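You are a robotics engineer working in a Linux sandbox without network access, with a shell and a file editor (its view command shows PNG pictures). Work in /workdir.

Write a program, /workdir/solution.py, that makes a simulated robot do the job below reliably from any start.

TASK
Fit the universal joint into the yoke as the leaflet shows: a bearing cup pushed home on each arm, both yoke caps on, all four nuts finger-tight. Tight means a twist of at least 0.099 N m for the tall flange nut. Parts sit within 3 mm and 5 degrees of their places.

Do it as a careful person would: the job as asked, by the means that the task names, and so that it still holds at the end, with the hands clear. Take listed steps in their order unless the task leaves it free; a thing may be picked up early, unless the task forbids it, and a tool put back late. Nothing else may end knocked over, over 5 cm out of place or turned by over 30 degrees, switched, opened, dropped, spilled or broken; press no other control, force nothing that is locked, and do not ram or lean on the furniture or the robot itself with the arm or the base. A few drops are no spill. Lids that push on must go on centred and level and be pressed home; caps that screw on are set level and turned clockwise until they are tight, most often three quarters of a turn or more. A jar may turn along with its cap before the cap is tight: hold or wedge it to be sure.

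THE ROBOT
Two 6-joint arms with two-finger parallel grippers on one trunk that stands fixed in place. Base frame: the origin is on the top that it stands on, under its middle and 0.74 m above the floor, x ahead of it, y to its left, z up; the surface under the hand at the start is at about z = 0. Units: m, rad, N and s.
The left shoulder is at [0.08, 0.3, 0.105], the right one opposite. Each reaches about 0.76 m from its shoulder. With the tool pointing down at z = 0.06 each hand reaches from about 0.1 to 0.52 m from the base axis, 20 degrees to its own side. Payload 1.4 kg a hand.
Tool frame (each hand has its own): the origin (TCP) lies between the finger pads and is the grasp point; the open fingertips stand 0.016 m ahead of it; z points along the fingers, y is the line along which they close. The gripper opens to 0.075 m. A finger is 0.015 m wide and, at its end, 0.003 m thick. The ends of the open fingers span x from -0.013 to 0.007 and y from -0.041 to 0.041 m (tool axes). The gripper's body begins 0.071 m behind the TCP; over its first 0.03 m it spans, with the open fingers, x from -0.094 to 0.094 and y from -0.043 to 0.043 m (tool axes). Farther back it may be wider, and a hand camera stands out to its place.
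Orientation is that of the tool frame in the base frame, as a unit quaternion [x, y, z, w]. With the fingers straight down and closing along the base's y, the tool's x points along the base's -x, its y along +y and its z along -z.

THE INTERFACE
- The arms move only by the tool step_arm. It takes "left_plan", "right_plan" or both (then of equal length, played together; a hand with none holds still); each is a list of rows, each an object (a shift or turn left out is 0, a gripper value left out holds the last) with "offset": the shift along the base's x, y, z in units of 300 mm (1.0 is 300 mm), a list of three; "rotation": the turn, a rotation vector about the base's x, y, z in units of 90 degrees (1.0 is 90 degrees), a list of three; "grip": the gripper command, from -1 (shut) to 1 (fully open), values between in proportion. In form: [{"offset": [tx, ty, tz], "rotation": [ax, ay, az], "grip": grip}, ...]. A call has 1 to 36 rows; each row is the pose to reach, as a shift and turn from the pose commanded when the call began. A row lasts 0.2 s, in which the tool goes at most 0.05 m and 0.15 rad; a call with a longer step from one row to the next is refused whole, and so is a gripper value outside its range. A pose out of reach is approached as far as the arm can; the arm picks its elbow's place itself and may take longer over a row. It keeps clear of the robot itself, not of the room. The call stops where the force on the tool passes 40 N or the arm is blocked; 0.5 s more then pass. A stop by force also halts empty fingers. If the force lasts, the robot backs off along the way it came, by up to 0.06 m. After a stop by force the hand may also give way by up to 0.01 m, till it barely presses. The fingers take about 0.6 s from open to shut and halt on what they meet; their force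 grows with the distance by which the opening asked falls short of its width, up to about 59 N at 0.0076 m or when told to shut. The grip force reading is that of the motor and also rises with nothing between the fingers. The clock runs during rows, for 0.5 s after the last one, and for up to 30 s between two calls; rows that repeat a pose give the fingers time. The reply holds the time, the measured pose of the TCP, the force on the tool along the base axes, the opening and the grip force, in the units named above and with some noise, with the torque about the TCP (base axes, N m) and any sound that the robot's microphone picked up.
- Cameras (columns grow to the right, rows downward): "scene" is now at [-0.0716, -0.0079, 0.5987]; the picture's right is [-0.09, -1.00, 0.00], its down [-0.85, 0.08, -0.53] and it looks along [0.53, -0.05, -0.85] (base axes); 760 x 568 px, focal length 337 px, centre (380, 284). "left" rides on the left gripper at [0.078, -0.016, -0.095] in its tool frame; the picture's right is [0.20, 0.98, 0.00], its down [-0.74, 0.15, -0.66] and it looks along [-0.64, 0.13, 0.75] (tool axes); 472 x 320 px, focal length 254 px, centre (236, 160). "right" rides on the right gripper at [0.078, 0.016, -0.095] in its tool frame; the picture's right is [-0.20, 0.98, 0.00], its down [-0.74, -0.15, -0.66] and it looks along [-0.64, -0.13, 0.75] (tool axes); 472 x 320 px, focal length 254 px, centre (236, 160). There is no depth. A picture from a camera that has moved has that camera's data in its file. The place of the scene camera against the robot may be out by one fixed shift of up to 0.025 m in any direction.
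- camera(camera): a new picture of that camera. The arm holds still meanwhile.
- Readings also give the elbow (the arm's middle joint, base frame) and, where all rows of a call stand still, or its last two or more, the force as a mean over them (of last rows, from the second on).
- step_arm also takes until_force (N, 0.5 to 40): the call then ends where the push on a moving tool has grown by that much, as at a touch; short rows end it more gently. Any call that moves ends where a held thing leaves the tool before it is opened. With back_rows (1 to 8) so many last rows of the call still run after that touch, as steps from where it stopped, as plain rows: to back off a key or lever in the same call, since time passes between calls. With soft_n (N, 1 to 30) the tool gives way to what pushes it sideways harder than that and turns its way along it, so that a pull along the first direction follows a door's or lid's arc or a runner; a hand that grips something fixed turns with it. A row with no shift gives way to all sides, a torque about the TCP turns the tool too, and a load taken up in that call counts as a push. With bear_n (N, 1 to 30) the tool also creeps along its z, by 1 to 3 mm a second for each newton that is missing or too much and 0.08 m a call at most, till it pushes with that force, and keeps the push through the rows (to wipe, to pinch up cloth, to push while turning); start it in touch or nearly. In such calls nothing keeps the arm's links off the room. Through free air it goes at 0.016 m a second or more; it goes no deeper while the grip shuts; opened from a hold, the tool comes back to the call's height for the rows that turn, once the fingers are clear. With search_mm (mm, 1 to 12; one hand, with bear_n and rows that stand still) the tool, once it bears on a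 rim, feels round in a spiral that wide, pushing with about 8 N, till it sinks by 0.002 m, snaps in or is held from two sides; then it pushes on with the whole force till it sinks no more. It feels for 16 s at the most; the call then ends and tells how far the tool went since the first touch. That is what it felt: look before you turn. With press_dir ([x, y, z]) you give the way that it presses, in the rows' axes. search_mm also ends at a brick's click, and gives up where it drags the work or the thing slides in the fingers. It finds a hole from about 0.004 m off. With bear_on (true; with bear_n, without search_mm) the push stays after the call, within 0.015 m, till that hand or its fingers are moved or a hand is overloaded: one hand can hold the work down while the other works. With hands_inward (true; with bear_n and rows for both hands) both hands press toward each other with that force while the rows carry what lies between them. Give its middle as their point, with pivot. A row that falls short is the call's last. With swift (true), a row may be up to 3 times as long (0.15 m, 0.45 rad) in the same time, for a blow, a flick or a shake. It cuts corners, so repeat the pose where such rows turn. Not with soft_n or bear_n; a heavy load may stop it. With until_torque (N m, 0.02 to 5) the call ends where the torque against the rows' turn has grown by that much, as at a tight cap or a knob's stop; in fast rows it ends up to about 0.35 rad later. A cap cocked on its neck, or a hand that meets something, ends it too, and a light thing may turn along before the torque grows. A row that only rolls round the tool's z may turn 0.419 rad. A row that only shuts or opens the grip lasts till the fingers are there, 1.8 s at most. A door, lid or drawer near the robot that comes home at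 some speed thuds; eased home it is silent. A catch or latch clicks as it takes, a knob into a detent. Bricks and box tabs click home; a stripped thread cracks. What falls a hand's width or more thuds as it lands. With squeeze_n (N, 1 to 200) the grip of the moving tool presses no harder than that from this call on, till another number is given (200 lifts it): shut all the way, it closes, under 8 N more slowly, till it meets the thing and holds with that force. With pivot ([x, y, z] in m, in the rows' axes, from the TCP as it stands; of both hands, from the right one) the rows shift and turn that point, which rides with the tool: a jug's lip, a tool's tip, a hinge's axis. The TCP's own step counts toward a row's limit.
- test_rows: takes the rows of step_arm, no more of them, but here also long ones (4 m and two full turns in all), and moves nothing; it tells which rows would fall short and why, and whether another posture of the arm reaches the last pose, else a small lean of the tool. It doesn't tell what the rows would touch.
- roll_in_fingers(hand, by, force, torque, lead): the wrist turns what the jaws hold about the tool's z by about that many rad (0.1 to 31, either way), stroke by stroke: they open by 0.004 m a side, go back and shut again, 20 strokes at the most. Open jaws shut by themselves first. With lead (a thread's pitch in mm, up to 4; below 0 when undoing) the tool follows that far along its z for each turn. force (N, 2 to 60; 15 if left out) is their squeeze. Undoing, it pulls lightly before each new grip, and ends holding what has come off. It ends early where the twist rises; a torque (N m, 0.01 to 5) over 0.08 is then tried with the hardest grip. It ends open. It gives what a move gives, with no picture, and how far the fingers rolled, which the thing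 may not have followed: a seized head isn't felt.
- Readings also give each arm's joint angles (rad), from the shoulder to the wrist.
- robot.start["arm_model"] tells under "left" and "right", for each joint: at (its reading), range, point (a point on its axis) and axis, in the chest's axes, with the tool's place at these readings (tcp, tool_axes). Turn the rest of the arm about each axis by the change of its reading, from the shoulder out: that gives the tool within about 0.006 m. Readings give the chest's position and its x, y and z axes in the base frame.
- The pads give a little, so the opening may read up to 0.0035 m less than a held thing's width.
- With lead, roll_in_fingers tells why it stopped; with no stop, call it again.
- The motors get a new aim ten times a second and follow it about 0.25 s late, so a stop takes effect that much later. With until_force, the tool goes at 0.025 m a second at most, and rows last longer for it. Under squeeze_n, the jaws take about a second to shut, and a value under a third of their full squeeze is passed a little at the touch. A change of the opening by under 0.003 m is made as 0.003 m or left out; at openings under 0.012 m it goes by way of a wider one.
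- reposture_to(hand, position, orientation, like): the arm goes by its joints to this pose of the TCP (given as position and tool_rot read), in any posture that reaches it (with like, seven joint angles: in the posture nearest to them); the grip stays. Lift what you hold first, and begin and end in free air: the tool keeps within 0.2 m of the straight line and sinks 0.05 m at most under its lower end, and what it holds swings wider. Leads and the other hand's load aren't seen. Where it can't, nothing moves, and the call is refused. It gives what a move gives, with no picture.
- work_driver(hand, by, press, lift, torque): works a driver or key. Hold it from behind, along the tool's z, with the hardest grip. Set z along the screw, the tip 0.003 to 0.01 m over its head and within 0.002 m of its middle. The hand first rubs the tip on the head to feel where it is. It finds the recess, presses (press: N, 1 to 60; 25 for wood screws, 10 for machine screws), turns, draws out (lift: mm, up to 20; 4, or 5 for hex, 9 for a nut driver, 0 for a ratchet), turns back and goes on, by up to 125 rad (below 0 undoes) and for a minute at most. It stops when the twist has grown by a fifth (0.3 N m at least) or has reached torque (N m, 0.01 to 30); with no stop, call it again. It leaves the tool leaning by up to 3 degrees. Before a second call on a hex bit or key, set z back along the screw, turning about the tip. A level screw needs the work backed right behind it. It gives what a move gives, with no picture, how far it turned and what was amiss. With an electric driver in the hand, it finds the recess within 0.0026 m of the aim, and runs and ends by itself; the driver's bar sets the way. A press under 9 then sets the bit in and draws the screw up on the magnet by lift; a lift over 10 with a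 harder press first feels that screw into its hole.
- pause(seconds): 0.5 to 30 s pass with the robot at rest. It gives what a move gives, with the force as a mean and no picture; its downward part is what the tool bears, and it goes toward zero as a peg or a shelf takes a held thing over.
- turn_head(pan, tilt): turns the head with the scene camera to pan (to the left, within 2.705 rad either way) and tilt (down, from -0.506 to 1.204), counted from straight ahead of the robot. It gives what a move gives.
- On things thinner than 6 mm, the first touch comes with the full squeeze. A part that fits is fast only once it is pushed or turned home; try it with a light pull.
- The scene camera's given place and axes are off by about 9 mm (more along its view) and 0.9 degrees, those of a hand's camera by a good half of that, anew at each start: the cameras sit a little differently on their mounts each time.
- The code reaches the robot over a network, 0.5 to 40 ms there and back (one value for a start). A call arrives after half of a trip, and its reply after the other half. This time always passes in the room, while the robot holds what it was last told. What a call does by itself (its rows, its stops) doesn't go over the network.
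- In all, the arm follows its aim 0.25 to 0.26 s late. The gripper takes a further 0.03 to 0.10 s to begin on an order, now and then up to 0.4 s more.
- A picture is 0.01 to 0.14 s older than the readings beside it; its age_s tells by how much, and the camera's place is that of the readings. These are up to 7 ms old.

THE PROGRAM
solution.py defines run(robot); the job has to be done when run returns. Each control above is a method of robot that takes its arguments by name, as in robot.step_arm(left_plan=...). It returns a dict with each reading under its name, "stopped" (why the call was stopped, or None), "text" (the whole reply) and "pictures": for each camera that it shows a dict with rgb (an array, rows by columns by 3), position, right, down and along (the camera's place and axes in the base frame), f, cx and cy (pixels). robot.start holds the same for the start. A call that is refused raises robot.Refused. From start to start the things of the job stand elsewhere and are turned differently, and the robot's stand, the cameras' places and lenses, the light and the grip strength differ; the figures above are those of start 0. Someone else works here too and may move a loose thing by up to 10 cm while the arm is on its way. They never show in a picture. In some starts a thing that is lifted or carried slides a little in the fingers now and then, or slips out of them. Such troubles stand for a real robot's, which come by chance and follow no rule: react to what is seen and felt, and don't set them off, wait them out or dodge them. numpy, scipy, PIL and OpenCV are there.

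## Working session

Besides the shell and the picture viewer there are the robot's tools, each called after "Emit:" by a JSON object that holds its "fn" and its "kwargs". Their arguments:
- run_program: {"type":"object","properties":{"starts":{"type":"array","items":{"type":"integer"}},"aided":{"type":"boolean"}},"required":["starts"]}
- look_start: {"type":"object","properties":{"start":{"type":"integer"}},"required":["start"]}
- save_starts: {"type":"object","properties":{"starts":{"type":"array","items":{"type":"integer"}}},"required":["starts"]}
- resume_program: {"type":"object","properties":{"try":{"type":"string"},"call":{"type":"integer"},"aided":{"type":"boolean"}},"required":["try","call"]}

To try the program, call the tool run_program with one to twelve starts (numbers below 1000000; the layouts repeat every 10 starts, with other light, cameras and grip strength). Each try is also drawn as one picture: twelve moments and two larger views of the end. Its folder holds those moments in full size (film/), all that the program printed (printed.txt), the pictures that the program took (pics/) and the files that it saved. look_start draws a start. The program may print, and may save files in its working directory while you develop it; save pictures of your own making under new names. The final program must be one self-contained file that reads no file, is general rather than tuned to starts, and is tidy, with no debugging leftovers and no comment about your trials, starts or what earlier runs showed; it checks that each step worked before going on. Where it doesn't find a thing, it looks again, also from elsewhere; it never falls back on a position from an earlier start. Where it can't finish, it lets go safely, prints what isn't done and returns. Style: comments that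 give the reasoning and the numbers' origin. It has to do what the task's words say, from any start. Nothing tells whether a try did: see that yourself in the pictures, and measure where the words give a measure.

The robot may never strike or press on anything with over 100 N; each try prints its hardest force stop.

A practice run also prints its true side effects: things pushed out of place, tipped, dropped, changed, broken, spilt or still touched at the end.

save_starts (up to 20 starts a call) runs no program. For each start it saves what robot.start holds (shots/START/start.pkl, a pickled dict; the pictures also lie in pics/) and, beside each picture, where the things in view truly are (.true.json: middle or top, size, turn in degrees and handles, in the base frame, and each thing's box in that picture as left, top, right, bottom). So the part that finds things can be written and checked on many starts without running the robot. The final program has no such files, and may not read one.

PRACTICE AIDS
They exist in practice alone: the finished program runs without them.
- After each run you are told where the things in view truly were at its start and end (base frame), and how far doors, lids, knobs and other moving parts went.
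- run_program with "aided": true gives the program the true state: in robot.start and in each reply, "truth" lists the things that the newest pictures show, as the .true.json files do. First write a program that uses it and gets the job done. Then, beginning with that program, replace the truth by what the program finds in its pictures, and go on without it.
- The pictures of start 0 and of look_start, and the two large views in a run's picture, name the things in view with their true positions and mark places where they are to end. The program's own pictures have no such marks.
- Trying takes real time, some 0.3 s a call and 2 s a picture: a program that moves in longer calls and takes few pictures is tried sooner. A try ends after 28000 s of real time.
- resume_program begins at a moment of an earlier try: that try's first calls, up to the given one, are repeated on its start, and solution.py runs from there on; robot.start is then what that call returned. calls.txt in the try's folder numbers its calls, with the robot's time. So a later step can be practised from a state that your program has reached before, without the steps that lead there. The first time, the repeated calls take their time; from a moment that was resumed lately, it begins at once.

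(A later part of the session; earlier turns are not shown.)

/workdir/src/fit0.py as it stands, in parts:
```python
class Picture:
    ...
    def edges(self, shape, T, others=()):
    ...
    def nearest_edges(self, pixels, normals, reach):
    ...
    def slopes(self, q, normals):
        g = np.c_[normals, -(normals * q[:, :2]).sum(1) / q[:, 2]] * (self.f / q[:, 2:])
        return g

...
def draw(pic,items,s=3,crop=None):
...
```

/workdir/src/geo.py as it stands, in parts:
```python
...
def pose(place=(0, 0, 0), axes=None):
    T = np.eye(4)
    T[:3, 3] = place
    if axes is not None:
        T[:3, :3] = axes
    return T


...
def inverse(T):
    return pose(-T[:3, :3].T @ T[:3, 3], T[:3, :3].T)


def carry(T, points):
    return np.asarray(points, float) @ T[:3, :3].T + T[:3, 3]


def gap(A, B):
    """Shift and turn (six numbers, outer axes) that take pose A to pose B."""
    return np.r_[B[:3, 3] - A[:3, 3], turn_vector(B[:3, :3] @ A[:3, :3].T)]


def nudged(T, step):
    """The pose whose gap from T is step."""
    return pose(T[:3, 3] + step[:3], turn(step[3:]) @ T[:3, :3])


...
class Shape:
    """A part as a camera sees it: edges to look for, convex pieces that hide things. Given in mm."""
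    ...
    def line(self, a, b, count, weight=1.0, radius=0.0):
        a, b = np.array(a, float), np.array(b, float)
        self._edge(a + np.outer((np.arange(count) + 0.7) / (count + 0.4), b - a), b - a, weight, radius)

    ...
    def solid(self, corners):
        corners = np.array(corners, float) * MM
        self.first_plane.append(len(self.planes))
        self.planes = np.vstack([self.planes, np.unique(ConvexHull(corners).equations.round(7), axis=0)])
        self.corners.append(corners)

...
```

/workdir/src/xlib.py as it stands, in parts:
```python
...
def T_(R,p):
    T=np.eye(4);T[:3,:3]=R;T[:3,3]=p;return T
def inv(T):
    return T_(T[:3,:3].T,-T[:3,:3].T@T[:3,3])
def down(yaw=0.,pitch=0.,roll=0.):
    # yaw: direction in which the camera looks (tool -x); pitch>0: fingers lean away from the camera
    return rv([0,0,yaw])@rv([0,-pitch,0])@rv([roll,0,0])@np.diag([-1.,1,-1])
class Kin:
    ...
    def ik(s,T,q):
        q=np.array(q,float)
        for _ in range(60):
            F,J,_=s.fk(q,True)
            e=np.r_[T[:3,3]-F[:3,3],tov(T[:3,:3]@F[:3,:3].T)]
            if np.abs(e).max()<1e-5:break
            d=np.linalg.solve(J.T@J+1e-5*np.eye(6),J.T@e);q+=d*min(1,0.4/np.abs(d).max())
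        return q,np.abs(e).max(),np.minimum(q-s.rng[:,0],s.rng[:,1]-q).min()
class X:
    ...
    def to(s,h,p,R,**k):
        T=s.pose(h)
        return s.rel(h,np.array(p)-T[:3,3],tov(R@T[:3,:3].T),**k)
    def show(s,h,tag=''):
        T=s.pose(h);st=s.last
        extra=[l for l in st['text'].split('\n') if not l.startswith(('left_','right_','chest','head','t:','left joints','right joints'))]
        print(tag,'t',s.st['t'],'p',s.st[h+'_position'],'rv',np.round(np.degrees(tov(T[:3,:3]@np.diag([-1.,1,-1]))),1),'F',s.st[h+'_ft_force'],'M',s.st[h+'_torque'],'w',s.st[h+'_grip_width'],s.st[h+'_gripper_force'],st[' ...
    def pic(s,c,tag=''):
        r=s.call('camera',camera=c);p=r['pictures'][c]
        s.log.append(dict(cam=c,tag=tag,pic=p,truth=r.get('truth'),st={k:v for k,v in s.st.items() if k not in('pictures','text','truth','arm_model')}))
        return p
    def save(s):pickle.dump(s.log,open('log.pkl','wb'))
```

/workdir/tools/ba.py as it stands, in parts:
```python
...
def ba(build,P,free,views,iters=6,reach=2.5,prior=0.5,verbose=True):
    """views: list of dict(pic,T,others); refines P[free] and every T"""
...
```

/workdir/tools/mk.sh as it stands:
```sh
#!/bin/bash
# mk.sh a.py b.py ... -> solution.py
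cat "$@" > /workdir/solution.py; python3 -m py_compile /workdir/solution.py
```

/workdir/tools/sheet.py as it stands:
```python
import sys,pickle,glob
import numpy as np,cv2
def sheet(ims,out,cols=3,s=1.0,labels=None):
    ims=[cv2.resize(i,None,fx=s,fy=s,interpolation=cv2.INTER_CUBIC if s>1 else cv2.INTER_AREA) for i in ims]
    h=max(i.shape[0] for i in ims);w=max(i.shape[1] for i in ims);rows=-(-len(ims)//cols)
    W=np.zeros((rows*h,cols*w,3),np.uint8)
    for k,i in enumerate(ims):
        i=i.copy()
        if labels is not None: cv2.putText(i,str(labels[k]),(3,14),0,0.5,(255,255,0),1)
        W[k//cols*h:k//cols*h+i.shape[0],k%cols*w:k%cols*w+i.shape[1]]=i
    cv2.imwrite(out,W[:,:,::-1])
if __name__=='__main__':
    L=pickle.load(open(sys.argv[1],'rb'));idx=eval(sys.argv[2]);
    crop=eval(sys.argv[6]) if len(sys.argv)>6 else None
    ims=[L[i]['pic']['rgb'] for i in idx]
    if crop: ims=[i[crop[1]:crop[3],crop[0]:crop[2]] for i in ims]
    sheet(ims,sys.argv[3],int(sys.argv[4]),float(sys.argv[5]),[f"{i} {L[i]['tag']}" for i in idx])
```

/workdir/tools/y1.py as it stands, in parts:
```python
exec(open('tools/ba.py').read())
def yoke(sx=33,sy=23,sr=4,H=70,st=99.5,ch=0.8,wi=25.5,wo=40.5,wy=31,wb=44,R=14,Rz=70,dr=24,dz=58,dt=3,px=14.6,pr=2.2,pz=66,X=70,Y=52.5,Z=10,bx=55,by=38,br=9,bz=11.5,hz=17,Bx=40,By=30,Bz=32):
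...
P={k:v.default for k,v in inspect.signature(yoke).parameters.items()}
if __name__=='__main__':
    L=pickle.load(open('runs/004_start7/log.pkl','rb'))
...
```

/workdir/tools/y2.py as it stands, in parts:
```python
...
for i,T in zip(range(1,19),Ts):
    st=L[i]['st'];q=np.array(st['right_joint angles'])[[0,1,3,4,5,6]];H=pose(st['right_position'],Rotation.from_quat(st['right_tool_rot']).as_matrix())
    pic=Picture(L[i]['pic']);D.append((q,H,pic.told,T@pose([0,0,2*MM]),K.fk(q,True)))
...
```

```bash
cd /workdir; cat > src/e2.py <<'E'
def run(robot):
    x=X(robot)
    P=np.array([0.17,0.07,0.10])
    x.to('right',[0.29,-0.1,0.14],down(0.5))
    x.to('right',P+[0,0,0.04],down(np.radians(90)))
    x.to('right',P,down(np.radians(90)),hold=2)
    cam=np.array([0.078,-0.016,-0.095]);al=np.array([-0.64,0.13,0.75])
    h='left';K=x.kin[h]
    def view(tg,yaw,pitch,dist,up,tag,roll=0):
        R=down(np.radians(yaw),np.radians(pitch),np.radians(roll))
        a=al+np.array([0.74,-0.15,0.66])*np.tan(np.radians(up));a/=np.linalg.norm(a)
        p=tg-R@(cam+a*dist)
        q,e,m=K.ik(T_(R,p),x.q(h));print(p,m)
        x.to(h,p,R,hold=1);x.show(h,tag)
    x.to(h,[0.25,0.25,0.12],down(np.radians(-50),0.3))
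    view(P+[0,0,0.02],-90,40,0.19,14,'f')
    for yaw,g in ((180,1),(180,-0.5),(180,-1),(135,-0.5),(90,-0.5),(90,-1),(90,1),(45,-0.5),(10,-0.5)):
        for k in range(2):
            x.to('right',P,down(np.radians(yaw)),hold=2,grip=g)
        x.show('right');x.pic('left',f'{yaw} {g}');x.pic('right',f'{yaw} {g}')
    x.pic('scene')
    x.save()
E
tools/mk.sh src/xlib.py src/e2.py
```

```text
(no output)
```

Emit:
{"fn": "run_program", "kwargs": {"starts": [17]}}

```text
start 17: the program ran to its end; ended at 31 s after 42 calls; force stops 0; side effects: none; picture: runs/005_start17/film.png
truly, at the start (base frame, m): new joint spider middle [0.194, 0.236, 0.012], turned -70.0 degrees; bearing cup middle [0.224, -0.232, 0.022], turned -95.0 degrees; bearing cup middle [0.219, -0.288, 0.022], turned -95.0 degrees; bearing cup middle [0.215, -0.344, 0.022], turned -95.0 degrees; yoke cap middle [0.34, 0.368, 0.01], turned 77.0 degrees; yoke cap middle [0.427, 0.235, 0.01], turned -127.0 degrees; tall flange nut middle [0.303, -0.163, 0.007], turned -79.0 degrees; tall flange nut middle [0.096, 0.001, 0.007], turned -111.0 degrees; tall flange nut middle [0.281, -0.237, 0.007], turned 125.0 degrees; tall flange nut middle [0.158, -0.233, 0.015], turned 87.0 degrees; universal joint leaflet middle [0.58, -0.128, 0.133], turned -99.0 degrees; joint parts board middle [0.185, -0.314, 0.008], turned -95.0 degrees; scrap tray middle [0.275, -0.51, 0.015], turned -90.0 degrees; brown float middle [0.325, -0.64, 0.01], turned -90.0 degrees; new float middle [0.235, -0.64, 0.01], turned -90.0 degrees
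truly, at the end (base frame, m): new joint spider middle [0.194, 0.236, 0.012], turned -70.0 degrees; bearing cup middle [0.219, -0.288, 0.022], turned -95.0 degrees; bearing cup middle [0.215, -0.344, 0.022], turned -95.0 degrees; bearing cup middle [0.21, -0.4, 0.022], turned -95.0 degrees; yoke cap middle [0.34, 0.368, 0.01], turned 77.0 degrees; yoke cap middle [0.427, 0.235, 0.01], turned -127.0 degrees; tall flange nut middle [0.303, -0.163, 0.007], turned -79.0 degrees; tall flange nut middle [0.096, 0.001, 0.007], turned -111.0 degrees; tall flange nut middle [0.158, -0.233, 0.015], turned 87.0 degrees; joint parts board middle [0.185, -0.314, 0.008], turned -95.0 degrees; universal joint leaflet middle [0.58, -0.128, 0.133], turned -99.0 degrees
[0.16884999 0.12268187 0.17288979] 0.4512723832546335
f t 7.9 p [0.2343, 0.2232, 0.1308] rv [-11.9 -19.2 -57.3] F [2.8, 1.2, 1.0] M [-0.13, 0.03, -0.04] w 0.0749 0.0 None ['left hand out of reach, approached as far as the arm can: row 2 (row 2: the arm would meet the other arm; short by 0.02 m and 0.105 rad)']
 t 12.3 p [0.1703, 0.07, 0.1003] rv [  -0.     0.2 -179.9] F [1.1, 1.1, -0.8] M [0.03, 0.01, -0.03] w 0.0749 0.0 None []
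 t 14.6 p [0.1698, 0.0704, 0.1006] rv [   0.2    0.2 -179.8] F [0.8, -1.6, -1.8] M [0.02, 0.01, 0.0] w 0.0187 0.1 None []
 t 16.8 p [0.17, 0.07, 0.0997] rv [  0.4   0.2 180. ] F [-0.3, -0.5, -1.7] M [-0.02, -0.02, -0.02] w 0.0 45.9 None []
 t 20.0 p [0.1698, 0.0702, 0.0997] rv [ -0.4   0.  135. ] F [-0.4, -1.4, 1.7] M [0.02, 0.04, 0.02] w 0.0191 0.1 None []
 t 23.2 p [0.1702, 0.0687, 0.099] rv [ 0.1  0.4 90.8] F [-0.9, 0.5, 1.5] M [-0.05, -0.01, 0.01] w 0.0191 0.1 None []
 t 25.4 p [0.1697, 0.0699, 0.0989] rv [ 0.1  0.  89.8] F [1.2, 5.0, 2.3] M [-0.03, 0.03, -0.02] w 0.0 46.7 None []
 t 28.0 p [0.1702, 0.07, 0.0981] rv [ 0.  -0.1 90.1] F [2.4, 5.2, 1.2] M [-0.03, -0.01, -0.02] w 0.0749 0.1 None []
 t 30.0 p [0.1702, 0.0708, 0.0998] rv [ 0.1 -0.3 89.8] F [-0.7, -4.3, -2.0] M [-0.03, 0.04, 0.01] w 0.0183 0.0 None ['right hand out of reach, approached as far as the arm can: row 1 (row 1: the arm would meet the other arm; short by 0.0 m and 0.122 rad)']
 t 31.4 p [0.1702, 0.0707, 0.0998] rv [ 0.1 -0.3 89.8] F [-2.2, -4.9, -1.9] M [-0.03, -0.01, -0.01] w 0.0183 0.0 None ['right hand out of reach, approached as far as the arm can: row 1 (row 1: the arm would meet the other arm; short by 0.0 m and 0.14 rad)']
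```

```bash
cd /workdir; python3 tools/sheet.py runs/005_start17/log.pkl 'range(0,18,2)' v/a.png 3 2 '(110,0,360,220)'
```

```text
(no output)
```

View /workdir/v/a.png

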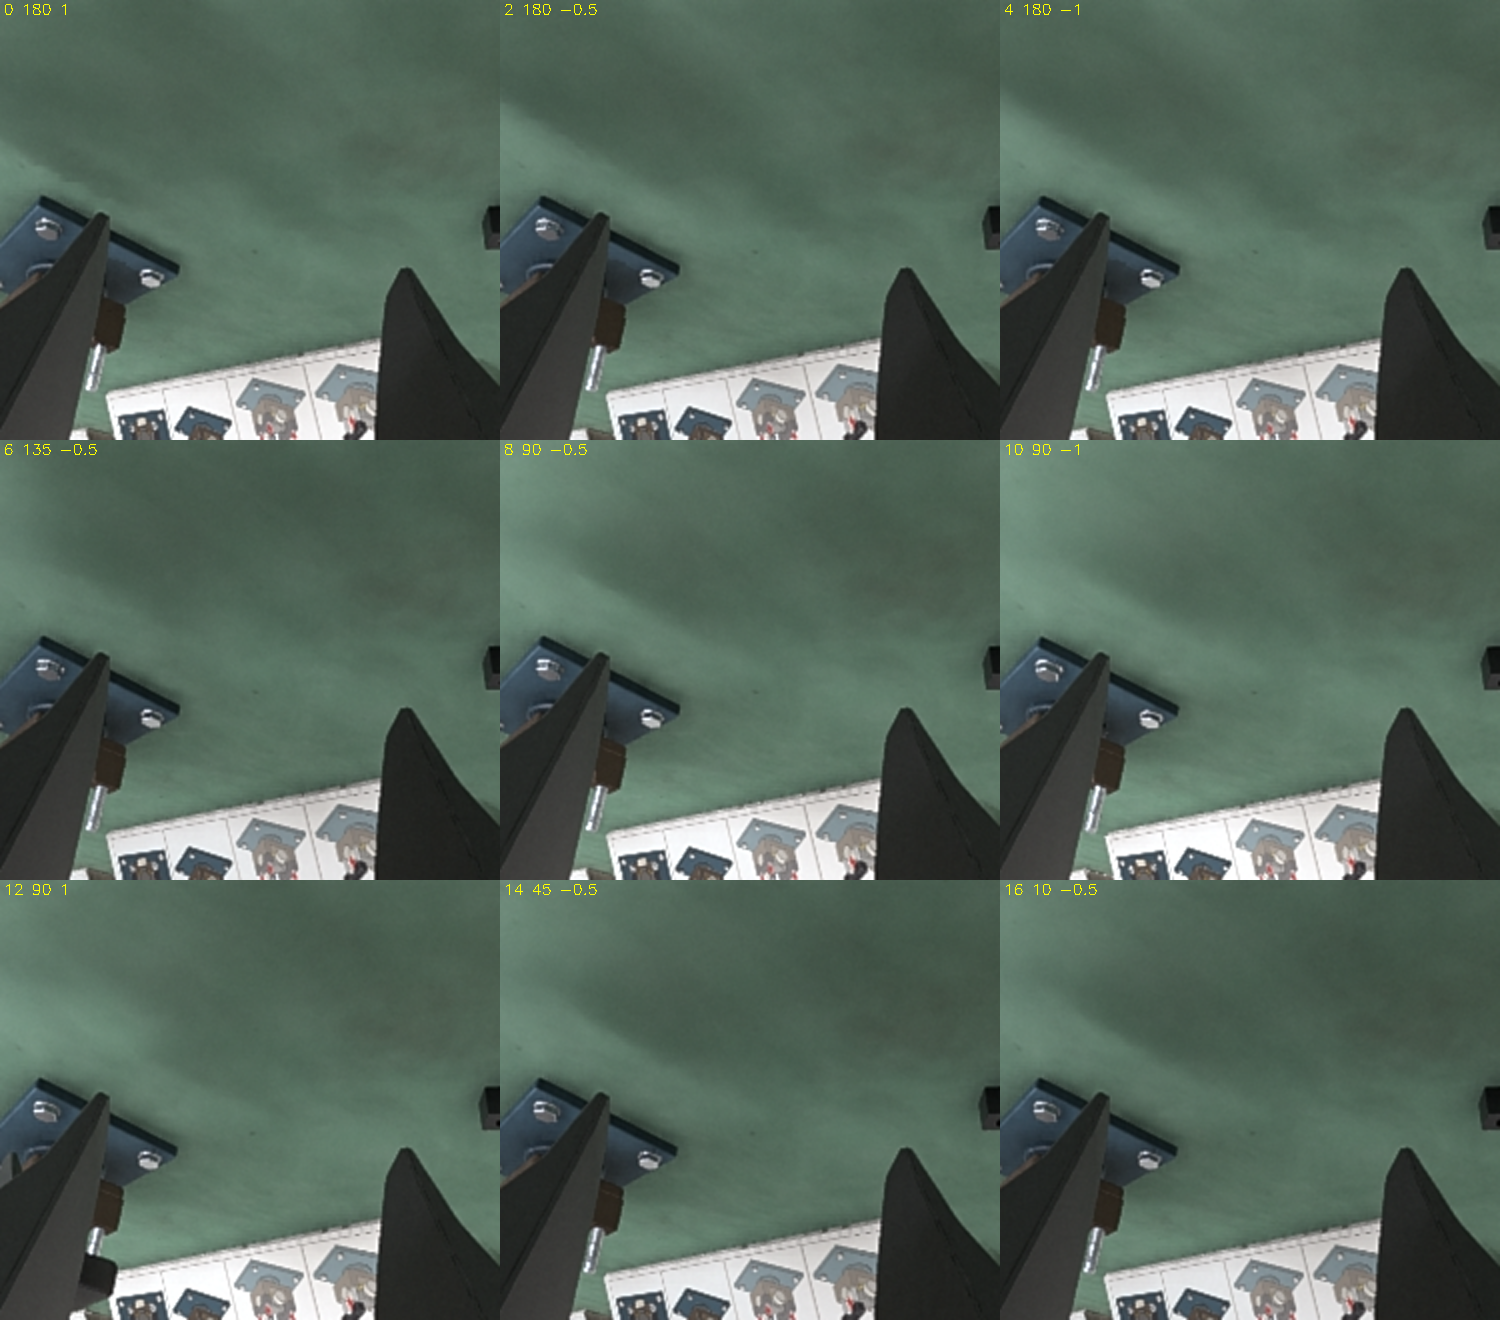

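```bash
cd /workdir; python3 - <<'E'
s=open('src/e2.py').read()
s=s.replace("P=np.array([0.17,0.07,0.10])","P=np.array([0.17,-0.12,0.10])").replace("x.to('right',P+[0,0,0.04],down(np.radians(90)))","x.to('right',P+[0,0,0.04],down(np.radians(0)))").replace("x.to('right',P,down(np.radians(90)),hold=2)","x.to('right',P,down(np.radians(0)),hold=2)")
s=s.replace("view(P+[0,0,0.02],-90,40,0.19,14,'f')","view(P+[0,0,0.02],-80,50,0.25,14,'f');view(P+[0,0,0.02],-80,50,0.19,14,'f')")
s=s.replace("((180,1),(180,-0.5),(180,-1),(135,-0.5),(90,-0.5),(90,-1),(90,1),(45,-0.5),(10,-0.5))","((10,1),(10,-0.5),(10,-1),(-30,-0.5),(-55,1),(45,-0.5),(100,-0.5),(100,-1),(100,1))")
open('src/e2.py','w').write(s)
E
tools/mk.sh src/xlib.py src/e2.py
```

```text
(no output)
```

Emit:
{"fn": "run_program", "kwargs": {"starts": [17], "aided": true}}

```text
start 17: the program ran to its end; ended at 29 s after 43 calls; force stops 0; side effects: none; picture: runs/006_start17/film.png
truly, at the start (base frame, m): new joint spider middle [0.194, 0.236, 0.012], turned -70.0 degrees; bearing cup middle [0.224, -0.232, 0.022], turned -95.0 degrees; bearing cup middle [0.219, -0.288, 0.022], turned -95.0 degrees; bearing cup middle [0.215, -0.344, 0.022], turned -95.0 degrees; yoke cap middle [0.34, 0.368, 0.01], turned 77.0 degrees; yoke cap middle [0.427, 0.235, 0.01], turned -127.0 degrees; tall flange nut middle [0.303, -0.163, 0.007], turned -79.0 degrees; tall flange nut middle [0.096, 0.001, 0.007], turned -111.0 degrees; tall flange nut middle [0.281, -0.237, 0.007], turned 125.0 degrees; tall flange nut middle [0.158, -0.233, 0.015], turned 87.0 degrees; universal joint leaflet middle [0.58, -0.128, 0.133], turned -99.0 degrees; joint parts board middle [0.185, -0.314, 0.008],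 turned -95.0 degrees; scrap tray middle [0.275, -0.51, 0.015], turned -90.0 degrees; brown float middle [0.325, -0.64, 0.01], turned -90.0 degrees; new float middle [0.235, -0.64, 0.01], turned -90.0 degrees
truly, at the end (base frame, m): new joint spider middle [0.194, 0.236, 0.012], turned -70.0 degrees; bearing cup middle [0.224, -0.232, 0.022], turned -95.0 degrees; bearing cup middle [0.219, -0.288, 0.022], turned -95.0 degrees; bearing cup middle [0.215, -0.344, 0.022], turned -95.0 degrees; bearing cup middle [0.21, -0.4, 0.022], turned -95.0 degrees; yoke cap middle [0.34, 0.368, 0.01], turned 77.0 degrees; tall flange nut middle [0.303, -0.163, 0.007], turned -79.0 degrees; tall flange nut middle [0.096, 0.001, 0.007], turned -111.0 degrees; tall flange nut middle [0.281, -0.237, 0.007], turned 125.0 degrees; tall flange nut middle [0.158, -0.233, 0.015], turned 87.0 degrees; joint parts board middle [0.185, -0.314, 0.008], turned -95.0 degrees; universal joint leaflet middle [0.58, -0.128, 0.133], turned -99.0 degrees; scrap tray middle [0.275, -0.51, 0.015], turned -90.0 degrees
[ 0.14284137 -0.00378665  0.17691233] 0.8914646963325503
f t 8.3 p [0.1443, -0.0035, 0.177] rv [-34.7 -41.1 -75. ] F [-1.1, 2.3, -2.7] M [0.05, -0.01, 0.01] w 0.0749 0.0 None []
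[ 0.15826351 -0.06006169  0.16293817] 0.9906702160287111
f t 9.4 p [0.1533, -0.0558, 0.1633] rv [-34.8 -40.7 -74.5] F [-1.4, 7.0, 0.5] M [-0.06, -0.11, 0.09] w 0.0749 0.2 None []
 t 10.8 p [0.1691, -0.13, 0.0998] rv [-2.4 -0.5 -0.6] F [2.4, -1.4, -1.0] M [0.18, 0.14, -0.18] w 0.0749 0.0 None ['right hand out of reach, approached as far as the arm can: row 1 (row 1: the arm would meet the other arm; short by 0.005 m and 0.087 rad)']
 t 12.7 p [0.1686, -0.1241, 0.1003] rv [-0.7 -0.1 -0.5] F [0.7, -0.4, -1.2] M [-0.08, -0.03, 0.03] w 0.0191 0.0 None ['right hand out of reach, approached as far as the arm can: row 1 (row 1: the arm would meet the other arm; short by 0.002 m and 0.087 rad)']
 t 14.2 p [0.1689, -0.1231, 0.1014] rv [-0.5 -0.2 -0.3] F [-1.1, -1.9, -1.5] M [-0.04, -0.03, 0.01] w 0.0 42.5 None ['right hand out of reach, approached as far as the arm can: row 1 (row 1: the arm would meet the other arm; short by 0.002 m and 0.087 rad)']
 t 17.0 p [0.1648, -0.1291, 0.0986] rv [ -2.1   0.2 -28. ] F [-3.9, -7.8, -3.4] M [0.6, -0.55, 0.72] w 0.0191 0.1 None []
 t 20.0 p [0.1565, -0.1333, 0.0932] rv [ -4.3  -0.9 -52.2] F [-15.0, -11.0, -1.8] M [0.76, -1.64, 1.89] w 0.0749 0.1 None []
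 t 24.4 p [0.2049, -0.1086, 0.1014] rv [-1.5  5.5 37.7] F [12.9, -11.3, -14.3] M [0.71, 0.67, -0.42] w 0.0191 0.0 None ['right hand out of reach, approached as far as the arm can: row 2 (row 2: the arm would meet the other arm; short by 0.01 m and 0.07 rad)']
 t 25.8 p [0.2049, -0.1087, 0.1013] rv [-1.6  5.6 38.1] F [10.0, -15.1, -16.7] M [0.65, 0.58, -0.41] w 0.0191 0.0 None ['right hand out of reach, approached as far as the arm can: row 1 (row 1: the arm would meet the other arm; short by 0.004 m and 0.14 rad)']
 t 27.7 p [0.2041, -0.1091, 0.1013] rv [-1.6  5.6 38.1] F [11.1, -12.5, -15.8] M [0.63, 0.54, -0.44] w 0.0 46.2 None ['right hand out of reach, approached as far as the arm can: row 1 (row 1: the arm would meet the other arm; short by 0.005 m and 0.14 rad)']
 t 29.2 p [0.2041, -0.109, 0.1012] rv [-1.6  5.6 38.2] F [7.0, -17.4, -17.9] M [0.77, 0.65, -0.49] w 0.0749 0.1 None ['right hand out of reach, approached as far as the arm can: row 1 (row 1: the arm would meet the other arm; short by 0.005 m and 0.14 rad)']
```

```bash
cd /workdir; python3 tools/sheet.py runs/006_start17/log.pkl '[0,2,4,6,8,10,12,14,16]' v/a.png 3 2 '(110,0,360,220)'
```

```text
(no output)
```

View /workdir/v/a.png

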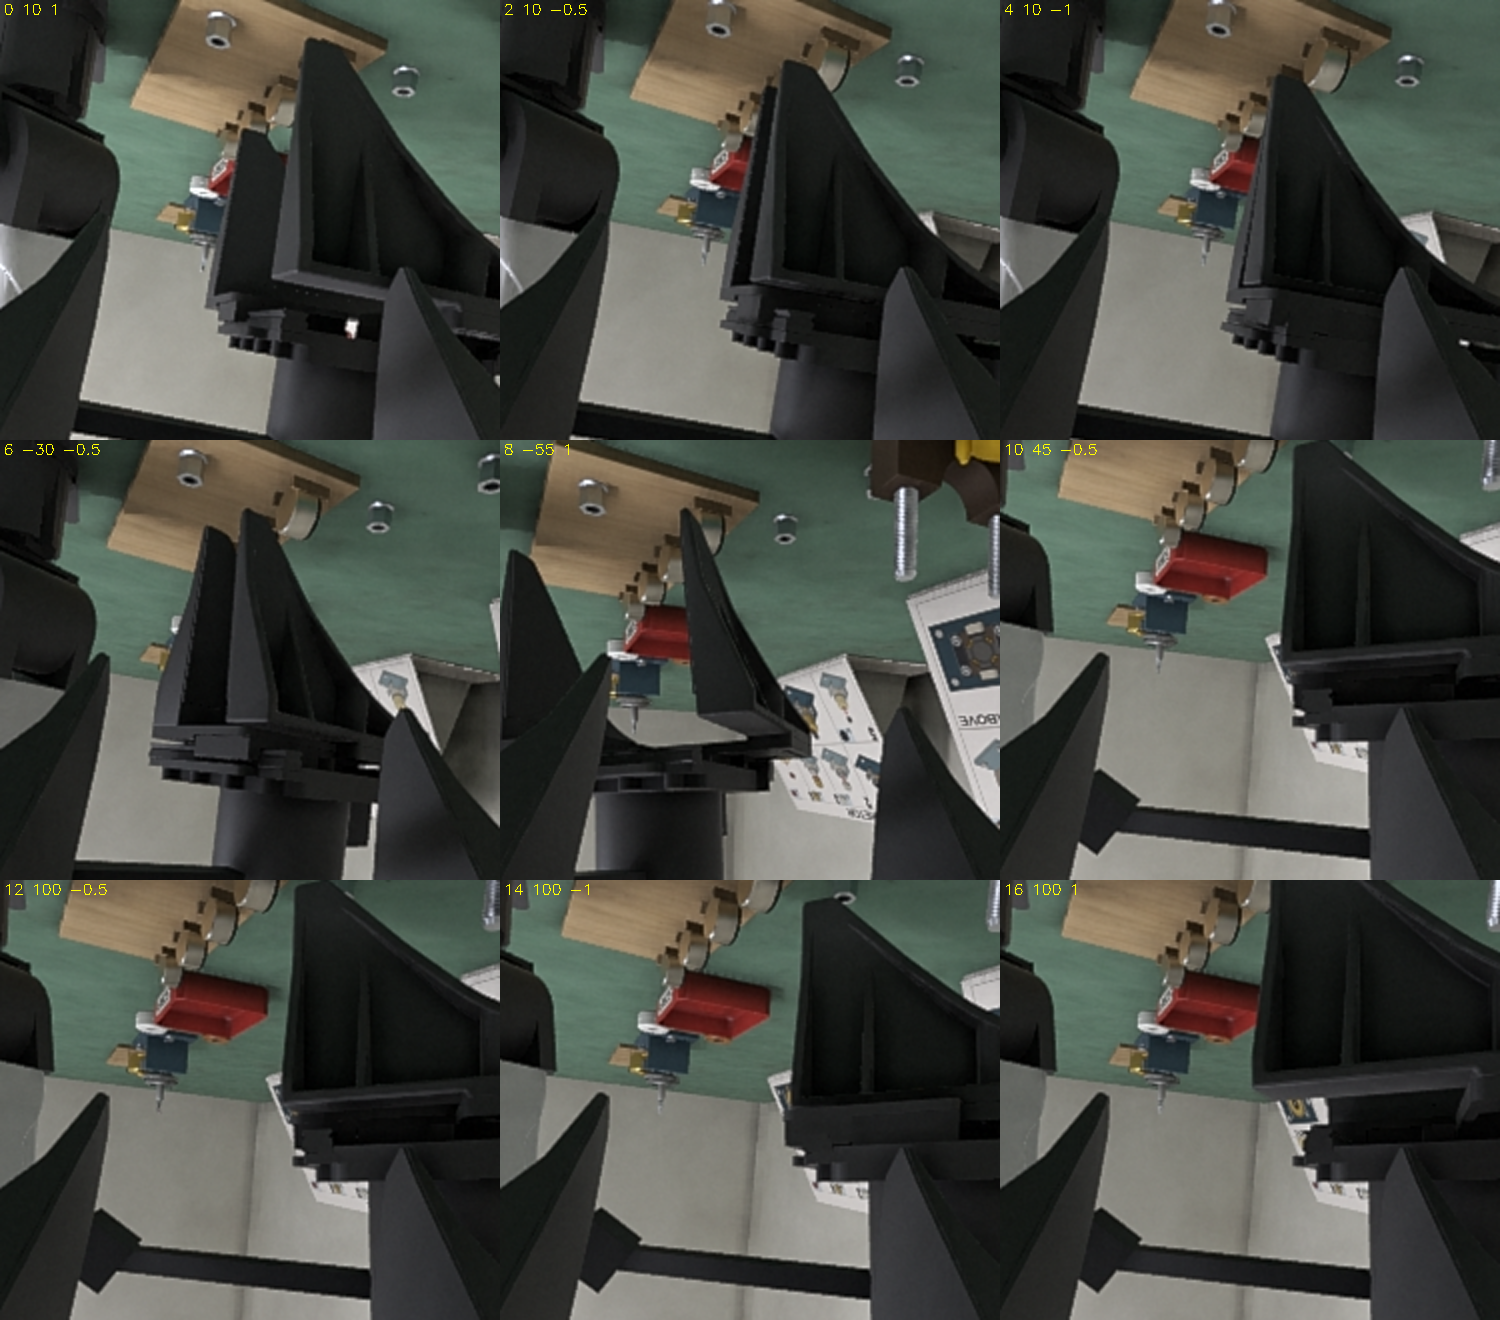

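```bash
cd /workdir; python3 - <<'E'
import sys,pickle;sys.path.insert(0,'tools')
from sheet import sheet
import numpy as np
L=pickle.load(open('runs/004_start7/log.pkl','rb'))
L2=pickle.load(open('runs/006_start17/log.pkl','rb'))
g=lambda im:(255*(im/255.)**0.6).astype(np.uint8)
sheet([g(L[i]['pic']['rgb'][100:]) for i in (33,35,38)],'v/a.png',1,2.5)
sheet([g(L2[i]['pic']['rgb'][0:200,180:400]) for i in (0,8)],'v/b.png',2,3.5)
E
```

```text
(no output)
```

View /workdir/v/a.png

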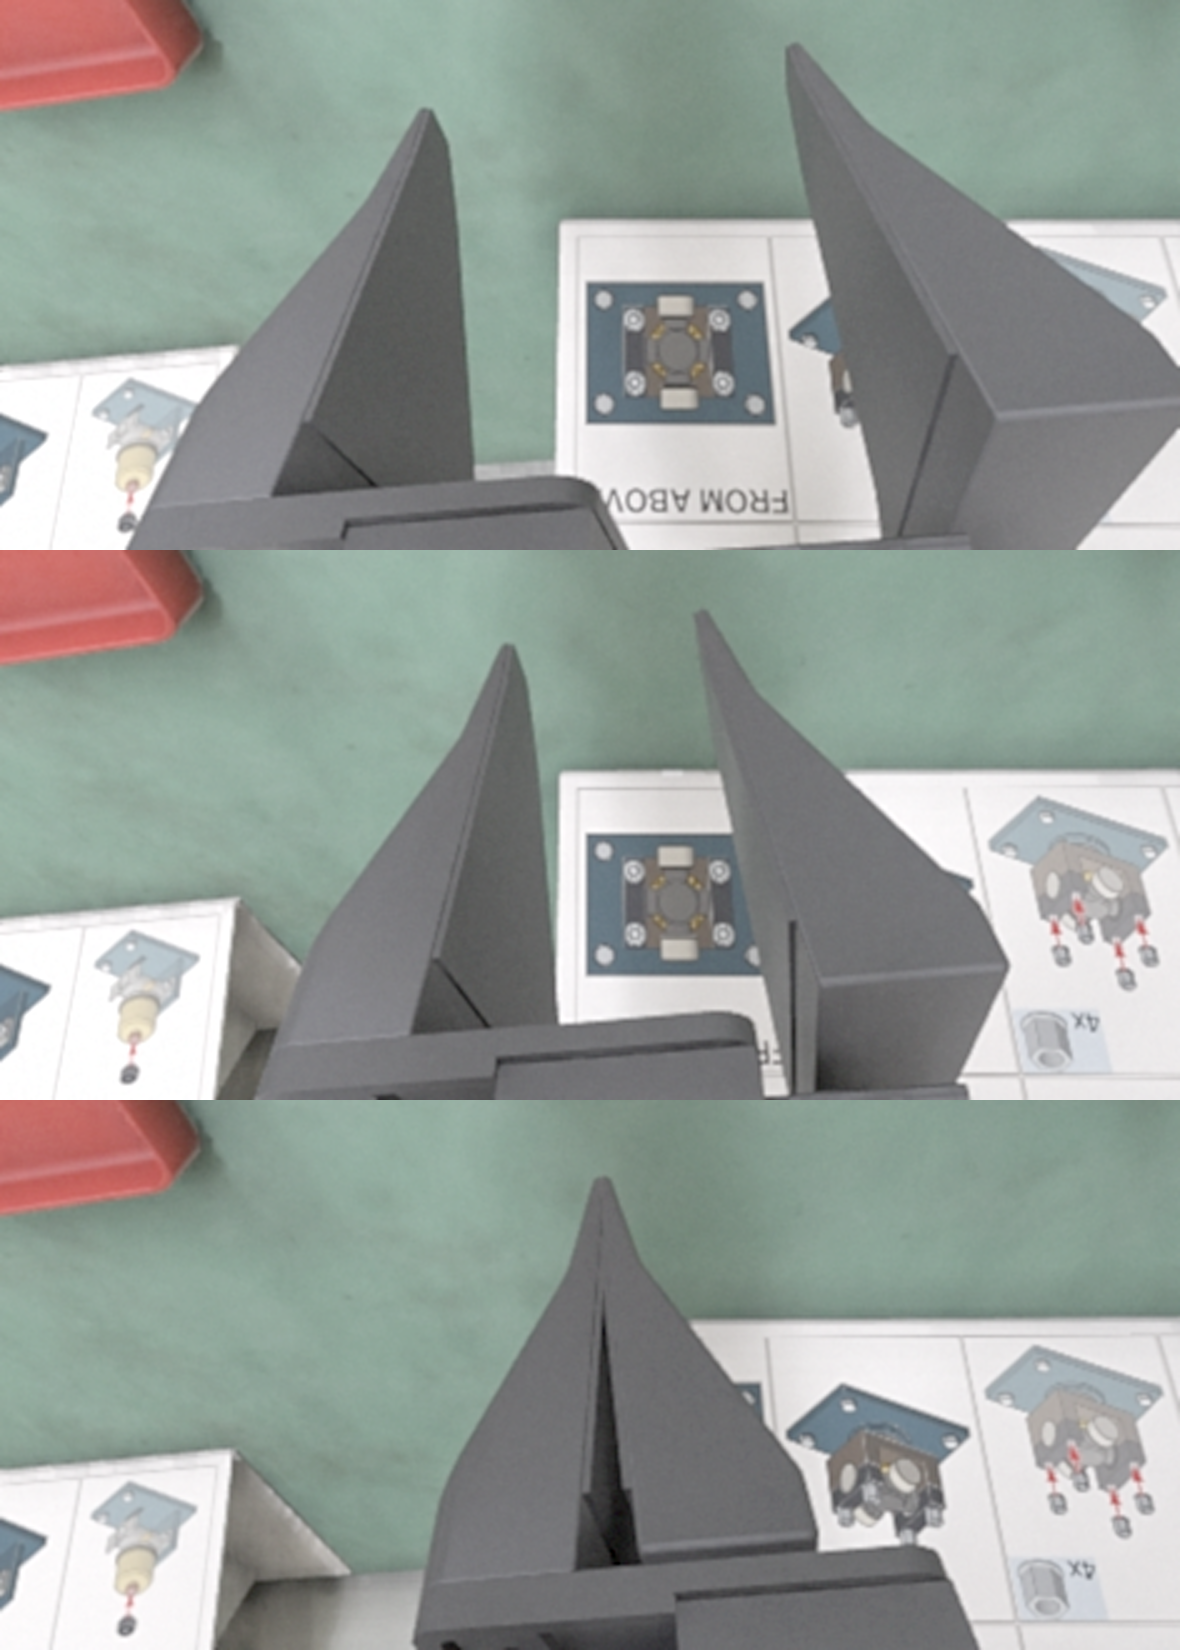

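View /workdir/v/b.png

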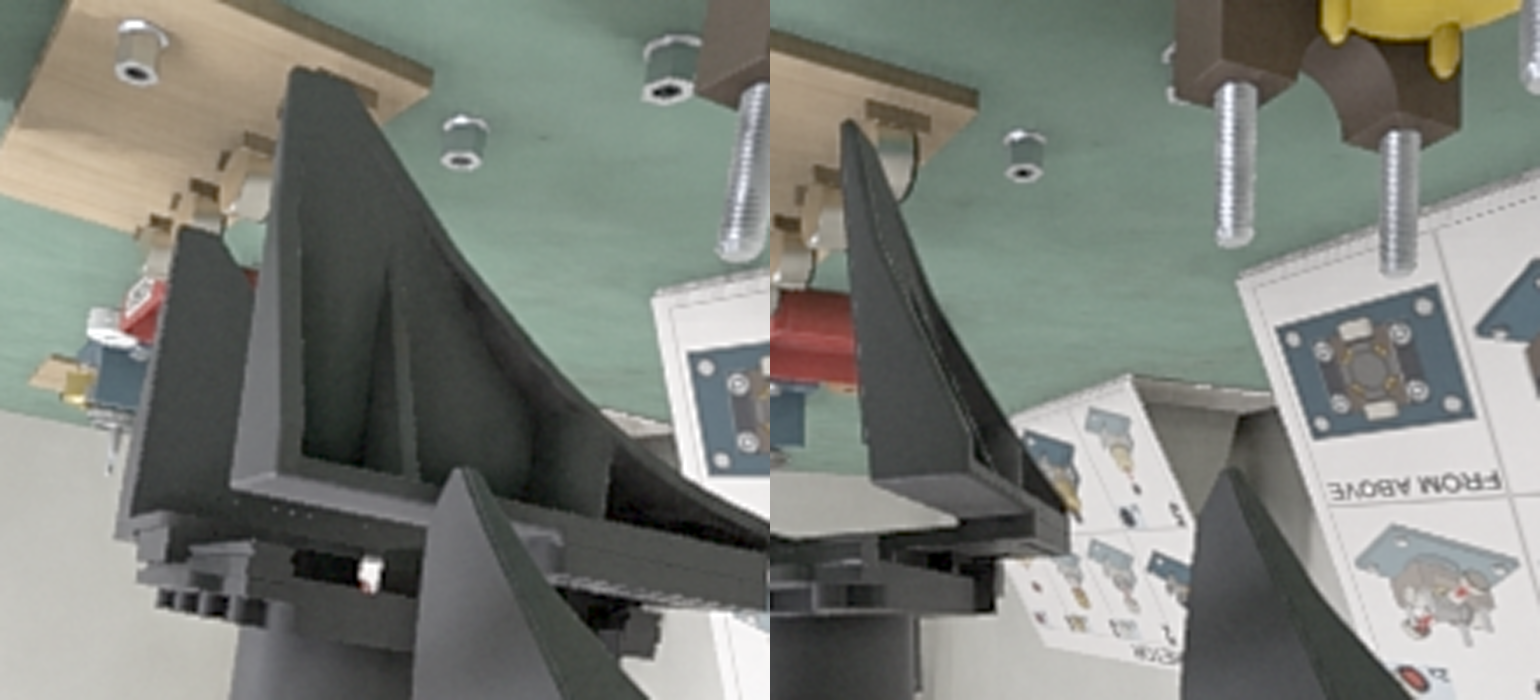

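Emit:
{"fn": "save_starts", "kwargs": {"starts": [20,21,22,23,24,25,26,27,28,29,30,31,32,33,34,35,36,37,38,39]}}

```text
shots/20: start.pkl, pics/000_scene.true.json, pics/000_right.true.json, pics/000_left.true.json
shots/21: start.pkl, pics/000_scene.true.json, pics/000_right.true.json, pics/000_left.true.json
shots/22: start.pkl, pics/000_scene.true.json, pics/000_right.true.json, pics/000_left.true.json
shots/23: start.pkl, pics/000_scene.true.json, pics/000_right.true.json, pics/000_left.true.json
shots/24: start.pkl, pics/000_scene.true.json, pics/000_right.true.json, pics/000_left.true.json
shots/25: start.pkl, pics/000_scene.true.json, pics/000_right.true.json, pics/000_left.true.json
shots/26: start.pkl, pics/000_scene.true.json, pics/000_right.true.json, pics/000_left.true.json
shots/27: start.pkl, pics/000_scene.true.json, pics/000_right.true.json, pics/000_left.true.json
shots/28: start.pkl, pics/000_scene.true.json, pics/000_right.true.json, pics/000_left.true.json
shots/29: start.pkl, pics/000_scene.true.json, pics/000_right.true.json, pics/000_left.true.json
shots/30: start.pkl, pics/000_scene.true.json, pics/000_right.true.json, pics/000_left.true.json
shots/31: start.pkl, pics/000_scene.true.json, pics/000_right.true.json, pics/000_left.true.json
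shots/32: start.pkl, pics/000_scene.true.json, pics/000_right.true.json, pics/000_left.true.json
shots/33: start.pkl, pics/000_scene.true.json, pics/000_right.true.json, pics/000_left.true.json
shots/34: start.pkl, pics/000_scene.true.json, pics/000_right.true.json, pics/000_left.true.json
shots/35: start.pkl, pics/000_scene.true.json, pics/000_right.true.json, pics/000_left.true.json
shots/36: start.pkl, pics/000_scene.true.json, pics/000_right.true.json, pics/000_left.true.json
shots/37: start.pkl, pics/000_scene.true.json, pics/000_right.true.json, pics/000_left.true.json
shots/38: start.pkl, pics/000_scene.true.json, pics/000_right.true.json, pics/000_left.true.json
shots/39: start.pkl, pics/000_scene.true.json, pics/000_right.true.json, pics/000_left.true.json
```

```bash
cd /workdir; cat > tools/f1.py <<'E'
exec(open('tools/ba.py').read())
Z=[16,6,-4,-17,-32,-48]
P={}
for i,z in enumerate(Z):
    P[f'xf{i}']=6+(16-z)*0.06;P[f'xb{i}']=-5-(16-z)*0.55-0.004*(16-z)**2;P[f'yi{i}']=(16-z)*0.03;P[f'yo{i}']=[2.5,4.5,6.5,12,18,23][i]
P['z0']=16
def finger(side,**P):
    s=Shape();zz=[P['z0']]+Z[1:]
    c=[{k:(P[f'x{k[0]}{i}'],side*P[f'y{k[1]}{i}'],z) for k in('fi','fo','bi','bo')} for i,z in enumerate(zz)]
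    for d in c: d['bo']=(d['bo'][0],d['bi'][1]+(d['bo'][1]-d['bi'][1])*0.6,d['bo'][2])
    for a,b in zip(c,c[1:]):
        s.solid(list(a.values())+list(b.values()))
        s.line(a['fo'],b['fo'],7);s.line(a['bi'],b['bi'],7)
    s.line(c[0]['fi'],c[0]['fo'],2,2);s.line(c[0]['fi'],c[0]['bi'],4)
    s.n0=len(s.points)
    for a,b in zip(c,c[1:]): s.line(a['fi'],b['fi'],7)
    return s
def tool(st,h): return pose(st[h+'_position'],Rotation.from_quat(st[h+'_tool_rot']).as_matrix())
def mount(h):
    m=1 if h=='right' else -1
    u,_,v=np.linalg.svd(np.array([[-0.2025*m,0.9793,0],[-0.7387,-0.1535*m,-0.6562],[-0.643,-0.1313*m,0.7546]]).T)
    return pose([0.0784,0.0156*m,-0.0952],u@v)
if __name__=='__main__':
  G=[]
  M={'left':[],'right':[]}
  for i in range(40):
    s=pickle.load(open(f'shots/{i}/start.pkl','rb'))
    for h in('left','right'):
        pic=Picture(s['pictures'][h]);M[h].append(gap(mount(h),inverse(tool(s,h))@pic.told))
        G.append(dict(T0=inverse(mount(h)),views=[(pic,s[h+'_grip_width'])],own=True,wt=1,h=h))
  for h in M:print(h,np.mean(M[h],0).round(5),np.std(M[h],0).round(5))
  L=pickle.load(open('runs/004_start7/log.pkl','rb'))
  G.append(dict(T0=inverse(mount('right')),views=[(Picture(L[i]['pic']),L[i]['st']['right_grip_width']) for i in range(33,38)],own=True,wt=10))
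  L=pickle.load(open('runs/005_start17/log.pkl','rb'))
  G.append(dict(T0=inverse(mount('right')),views=[(Picture(L[i]['pic']),L[i]['st']['right_grip_width']) for i in (1,3,7,9,13,15)],own=True,wt=10))
  L=pickle.load(open('runs/006_start17/log.pkl','rb'))
  for i in (0,2,6,8,14):
    pic=Picture(L[i]['pic']);G.append(dict(T0=inverse(pic.told)@tool(L[i]['st'],'right'),views=[(pic,L[i]['st']['right_grip_width'])],own=False,wt=5))
  for g in G:g['T']=g['T0'].copy()
  free=[k for k in P if k!='z0'];P0=dict(P)
  # coarse shift
  S={a:finger(a,**P) for a in(1,-1)}
  for it,reach in enumerate((14,14,12,12,10,10,8,8,6,6,4,4,3,3,2.5,2.5,2,2,2,2,2,2)):
    S={a:finger(a,**P) for a in(1,-1)};Sd={a:[finger(a,**{**P,k:P[k]+0.01}) for k in free] for a in(1,-1)}
    n=len(free);H=np.eye(n)/5**2;b=H@np.array([P0[k]-P[k] for k in free]);back=[];rr=[]
    for g in G:
        T=g['T'];Pr=np.diag([1/0.003**2]*3+[1/0.006**2]*3) if g['own'] else np.diag([1/0.01**2]*3+[1/0.04**2]*3)
        Js,Ks,ws,os_=[],[],[],[]
        for pic,w_ in g['views']:
          for a in(1,-1):
            Tf=T@pose([0,a*w_/2,0]);index,q,pixels,normals=pic.edges(S[a],Tf,[(S[-a],T@pose([0,-a*w_/2,0]),0.001)])
            if len(index)==0:continue
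            off,firm=pic.nearest_edges(pixels,normals,reach);gg=pic.slopes(q,normals)
            if g['own']:firm=firm*(index<S[a].n0)
            Js.append(np.c_[gg,np.cross(q-T[:3,3],gg)]);Ks.append(np.array([((carry(Tf,s.points[index])-q)*gg).sum(1)/0.01 for s in Sd[a]]).T)
            ws.append(g['wt']*S[a].weights[index]*firm**4/(1+(off/(0.25*reach))**2)/(0.25*reach)**2);os_.append(off);rr.append(off[firm>0.4])
        J,K,w,off=[np.concatenate(v) for v in(Js,Ks,ws,os_)]
        A=J.T@(J*w[:,None])+Pr;B=J.T@(K*w[:,None]);a=J.T@(w*off)+Pr@gap(T,g['T0']);Ai=np.linalg.inv(A)
        H+=K.T@(K*w[:,None])-B.T@Ai@B;b+=K.T@(w*off)-B.T@Ai@a;back.append((Ai,B,a))
    d=np.linalg.solve(H,b)*(it>1)
    for k,x in zip(free,d):P[k]+=x
    for g,(Ai,B,a) in zip(G,back):g['T']=nudged(g['T'],Ai@(a-B@d))
  rr=np.concatenate(rr);print(np.median(np.abs(rr)),(np.abs(rr)<0.7).mean())
  for i,z in enumerate(Z):print(z,[round(P[f'{k}{i}'],2) for k in('xf','xb','yi','yo')])
  sc=np.array([1e3]*3+[57.3]*3)
  E=np.array([gap(inverse(g['T0']),inverse(g['T']))*sc for g in G if g['own']]);print(E[0:80:2].mean(0).round(2),E[1:80:2].mean(0).round(2),E.std(0).round(2),np.abs(E).max(0).round(1),E[-2:].round(2),E[[15,35]].round(2))
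  pickle.dump(P,open('v/f1.pkl','wb'))
  def dr(g,k,crop):
    pic,w=g['views'][k];return draw(pic,[(S[a],g['T']@pose([0,a*w/2,0]),(),(255,0,255)) for a in(1,-1)],2,crop)
  sheet([dr(G[0],0,(80,100,420,280)),dr(G[80],0,(80,100,420,280)),dr(G[80],3,(80,100,420,280)),dr(G[82],0,(80,0,420,180)),dr(G[85],0,(80,0,420,180)),dr(G[86],0,(80,0,420,180))],'v/a.png',2)
E
time python3 tools/f1.py
```

```text
left [-5.50e-04 -6.40e-04  7.00e-05 -1.33e-03 -3.90e-04 -6.00e-05] [0.00048 0.00037 0.00024 0.0014  0.00119 0.00098]
right [-5.50e-04  3.40e-04 -7.00e-05  1.55e-03 -3.60e-04  3.20e-04] [0.00083 0.00084 0.00016 0.00131 0.00137 0.00117]
0.11335581913590431 0.9571316614420062
16 [np.float64(6.92), np.float64(-3.76), np.float64(0.08), np.float64(2.77)]
6 [np.float64(7.15), np.float64(-13.28), np.float64(0.1), np.float64(4.58)]
-4 [np.float64(6.92), np.float64(-21.95), np.float64(0.43), np.float64(6.25)]
-17 [np.float64(7.51), np.float64(-33.67), np.float64(1.25), np.float64(9.43)]
-32 [np.float64(7.46), np.float64(-47.36), np.float64(2.21), np.float64(16.02)]
-48 [np.float64(7.41), np.float64(-61.62), np.float64(3.1), np.float64(22.65)]
[ 0.31  0.09  1.69 -0.06  0.    0.01] [-0.04 -0.28  2.39  0.02 -0.01 -0.03] [4.05 2.52 3.78 0.26 0.22 0.23] [12.5  6.7  9.3  0.6  0.6  0.6] [[ 3.16 -1.86  1.42  0.23 -0.08  0.36]
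 [-4.01  3.04  0.26 -0.17 -0.06  0.2 ]] [[ 3.21 -2.38  1.28  0.09 -0.01  0.19]
 [-4.15  3.1   0.42 -0.14 -0.04  0.22]]
real	0m6.459s
user	0m6.161s
sys	0m0.363s
```

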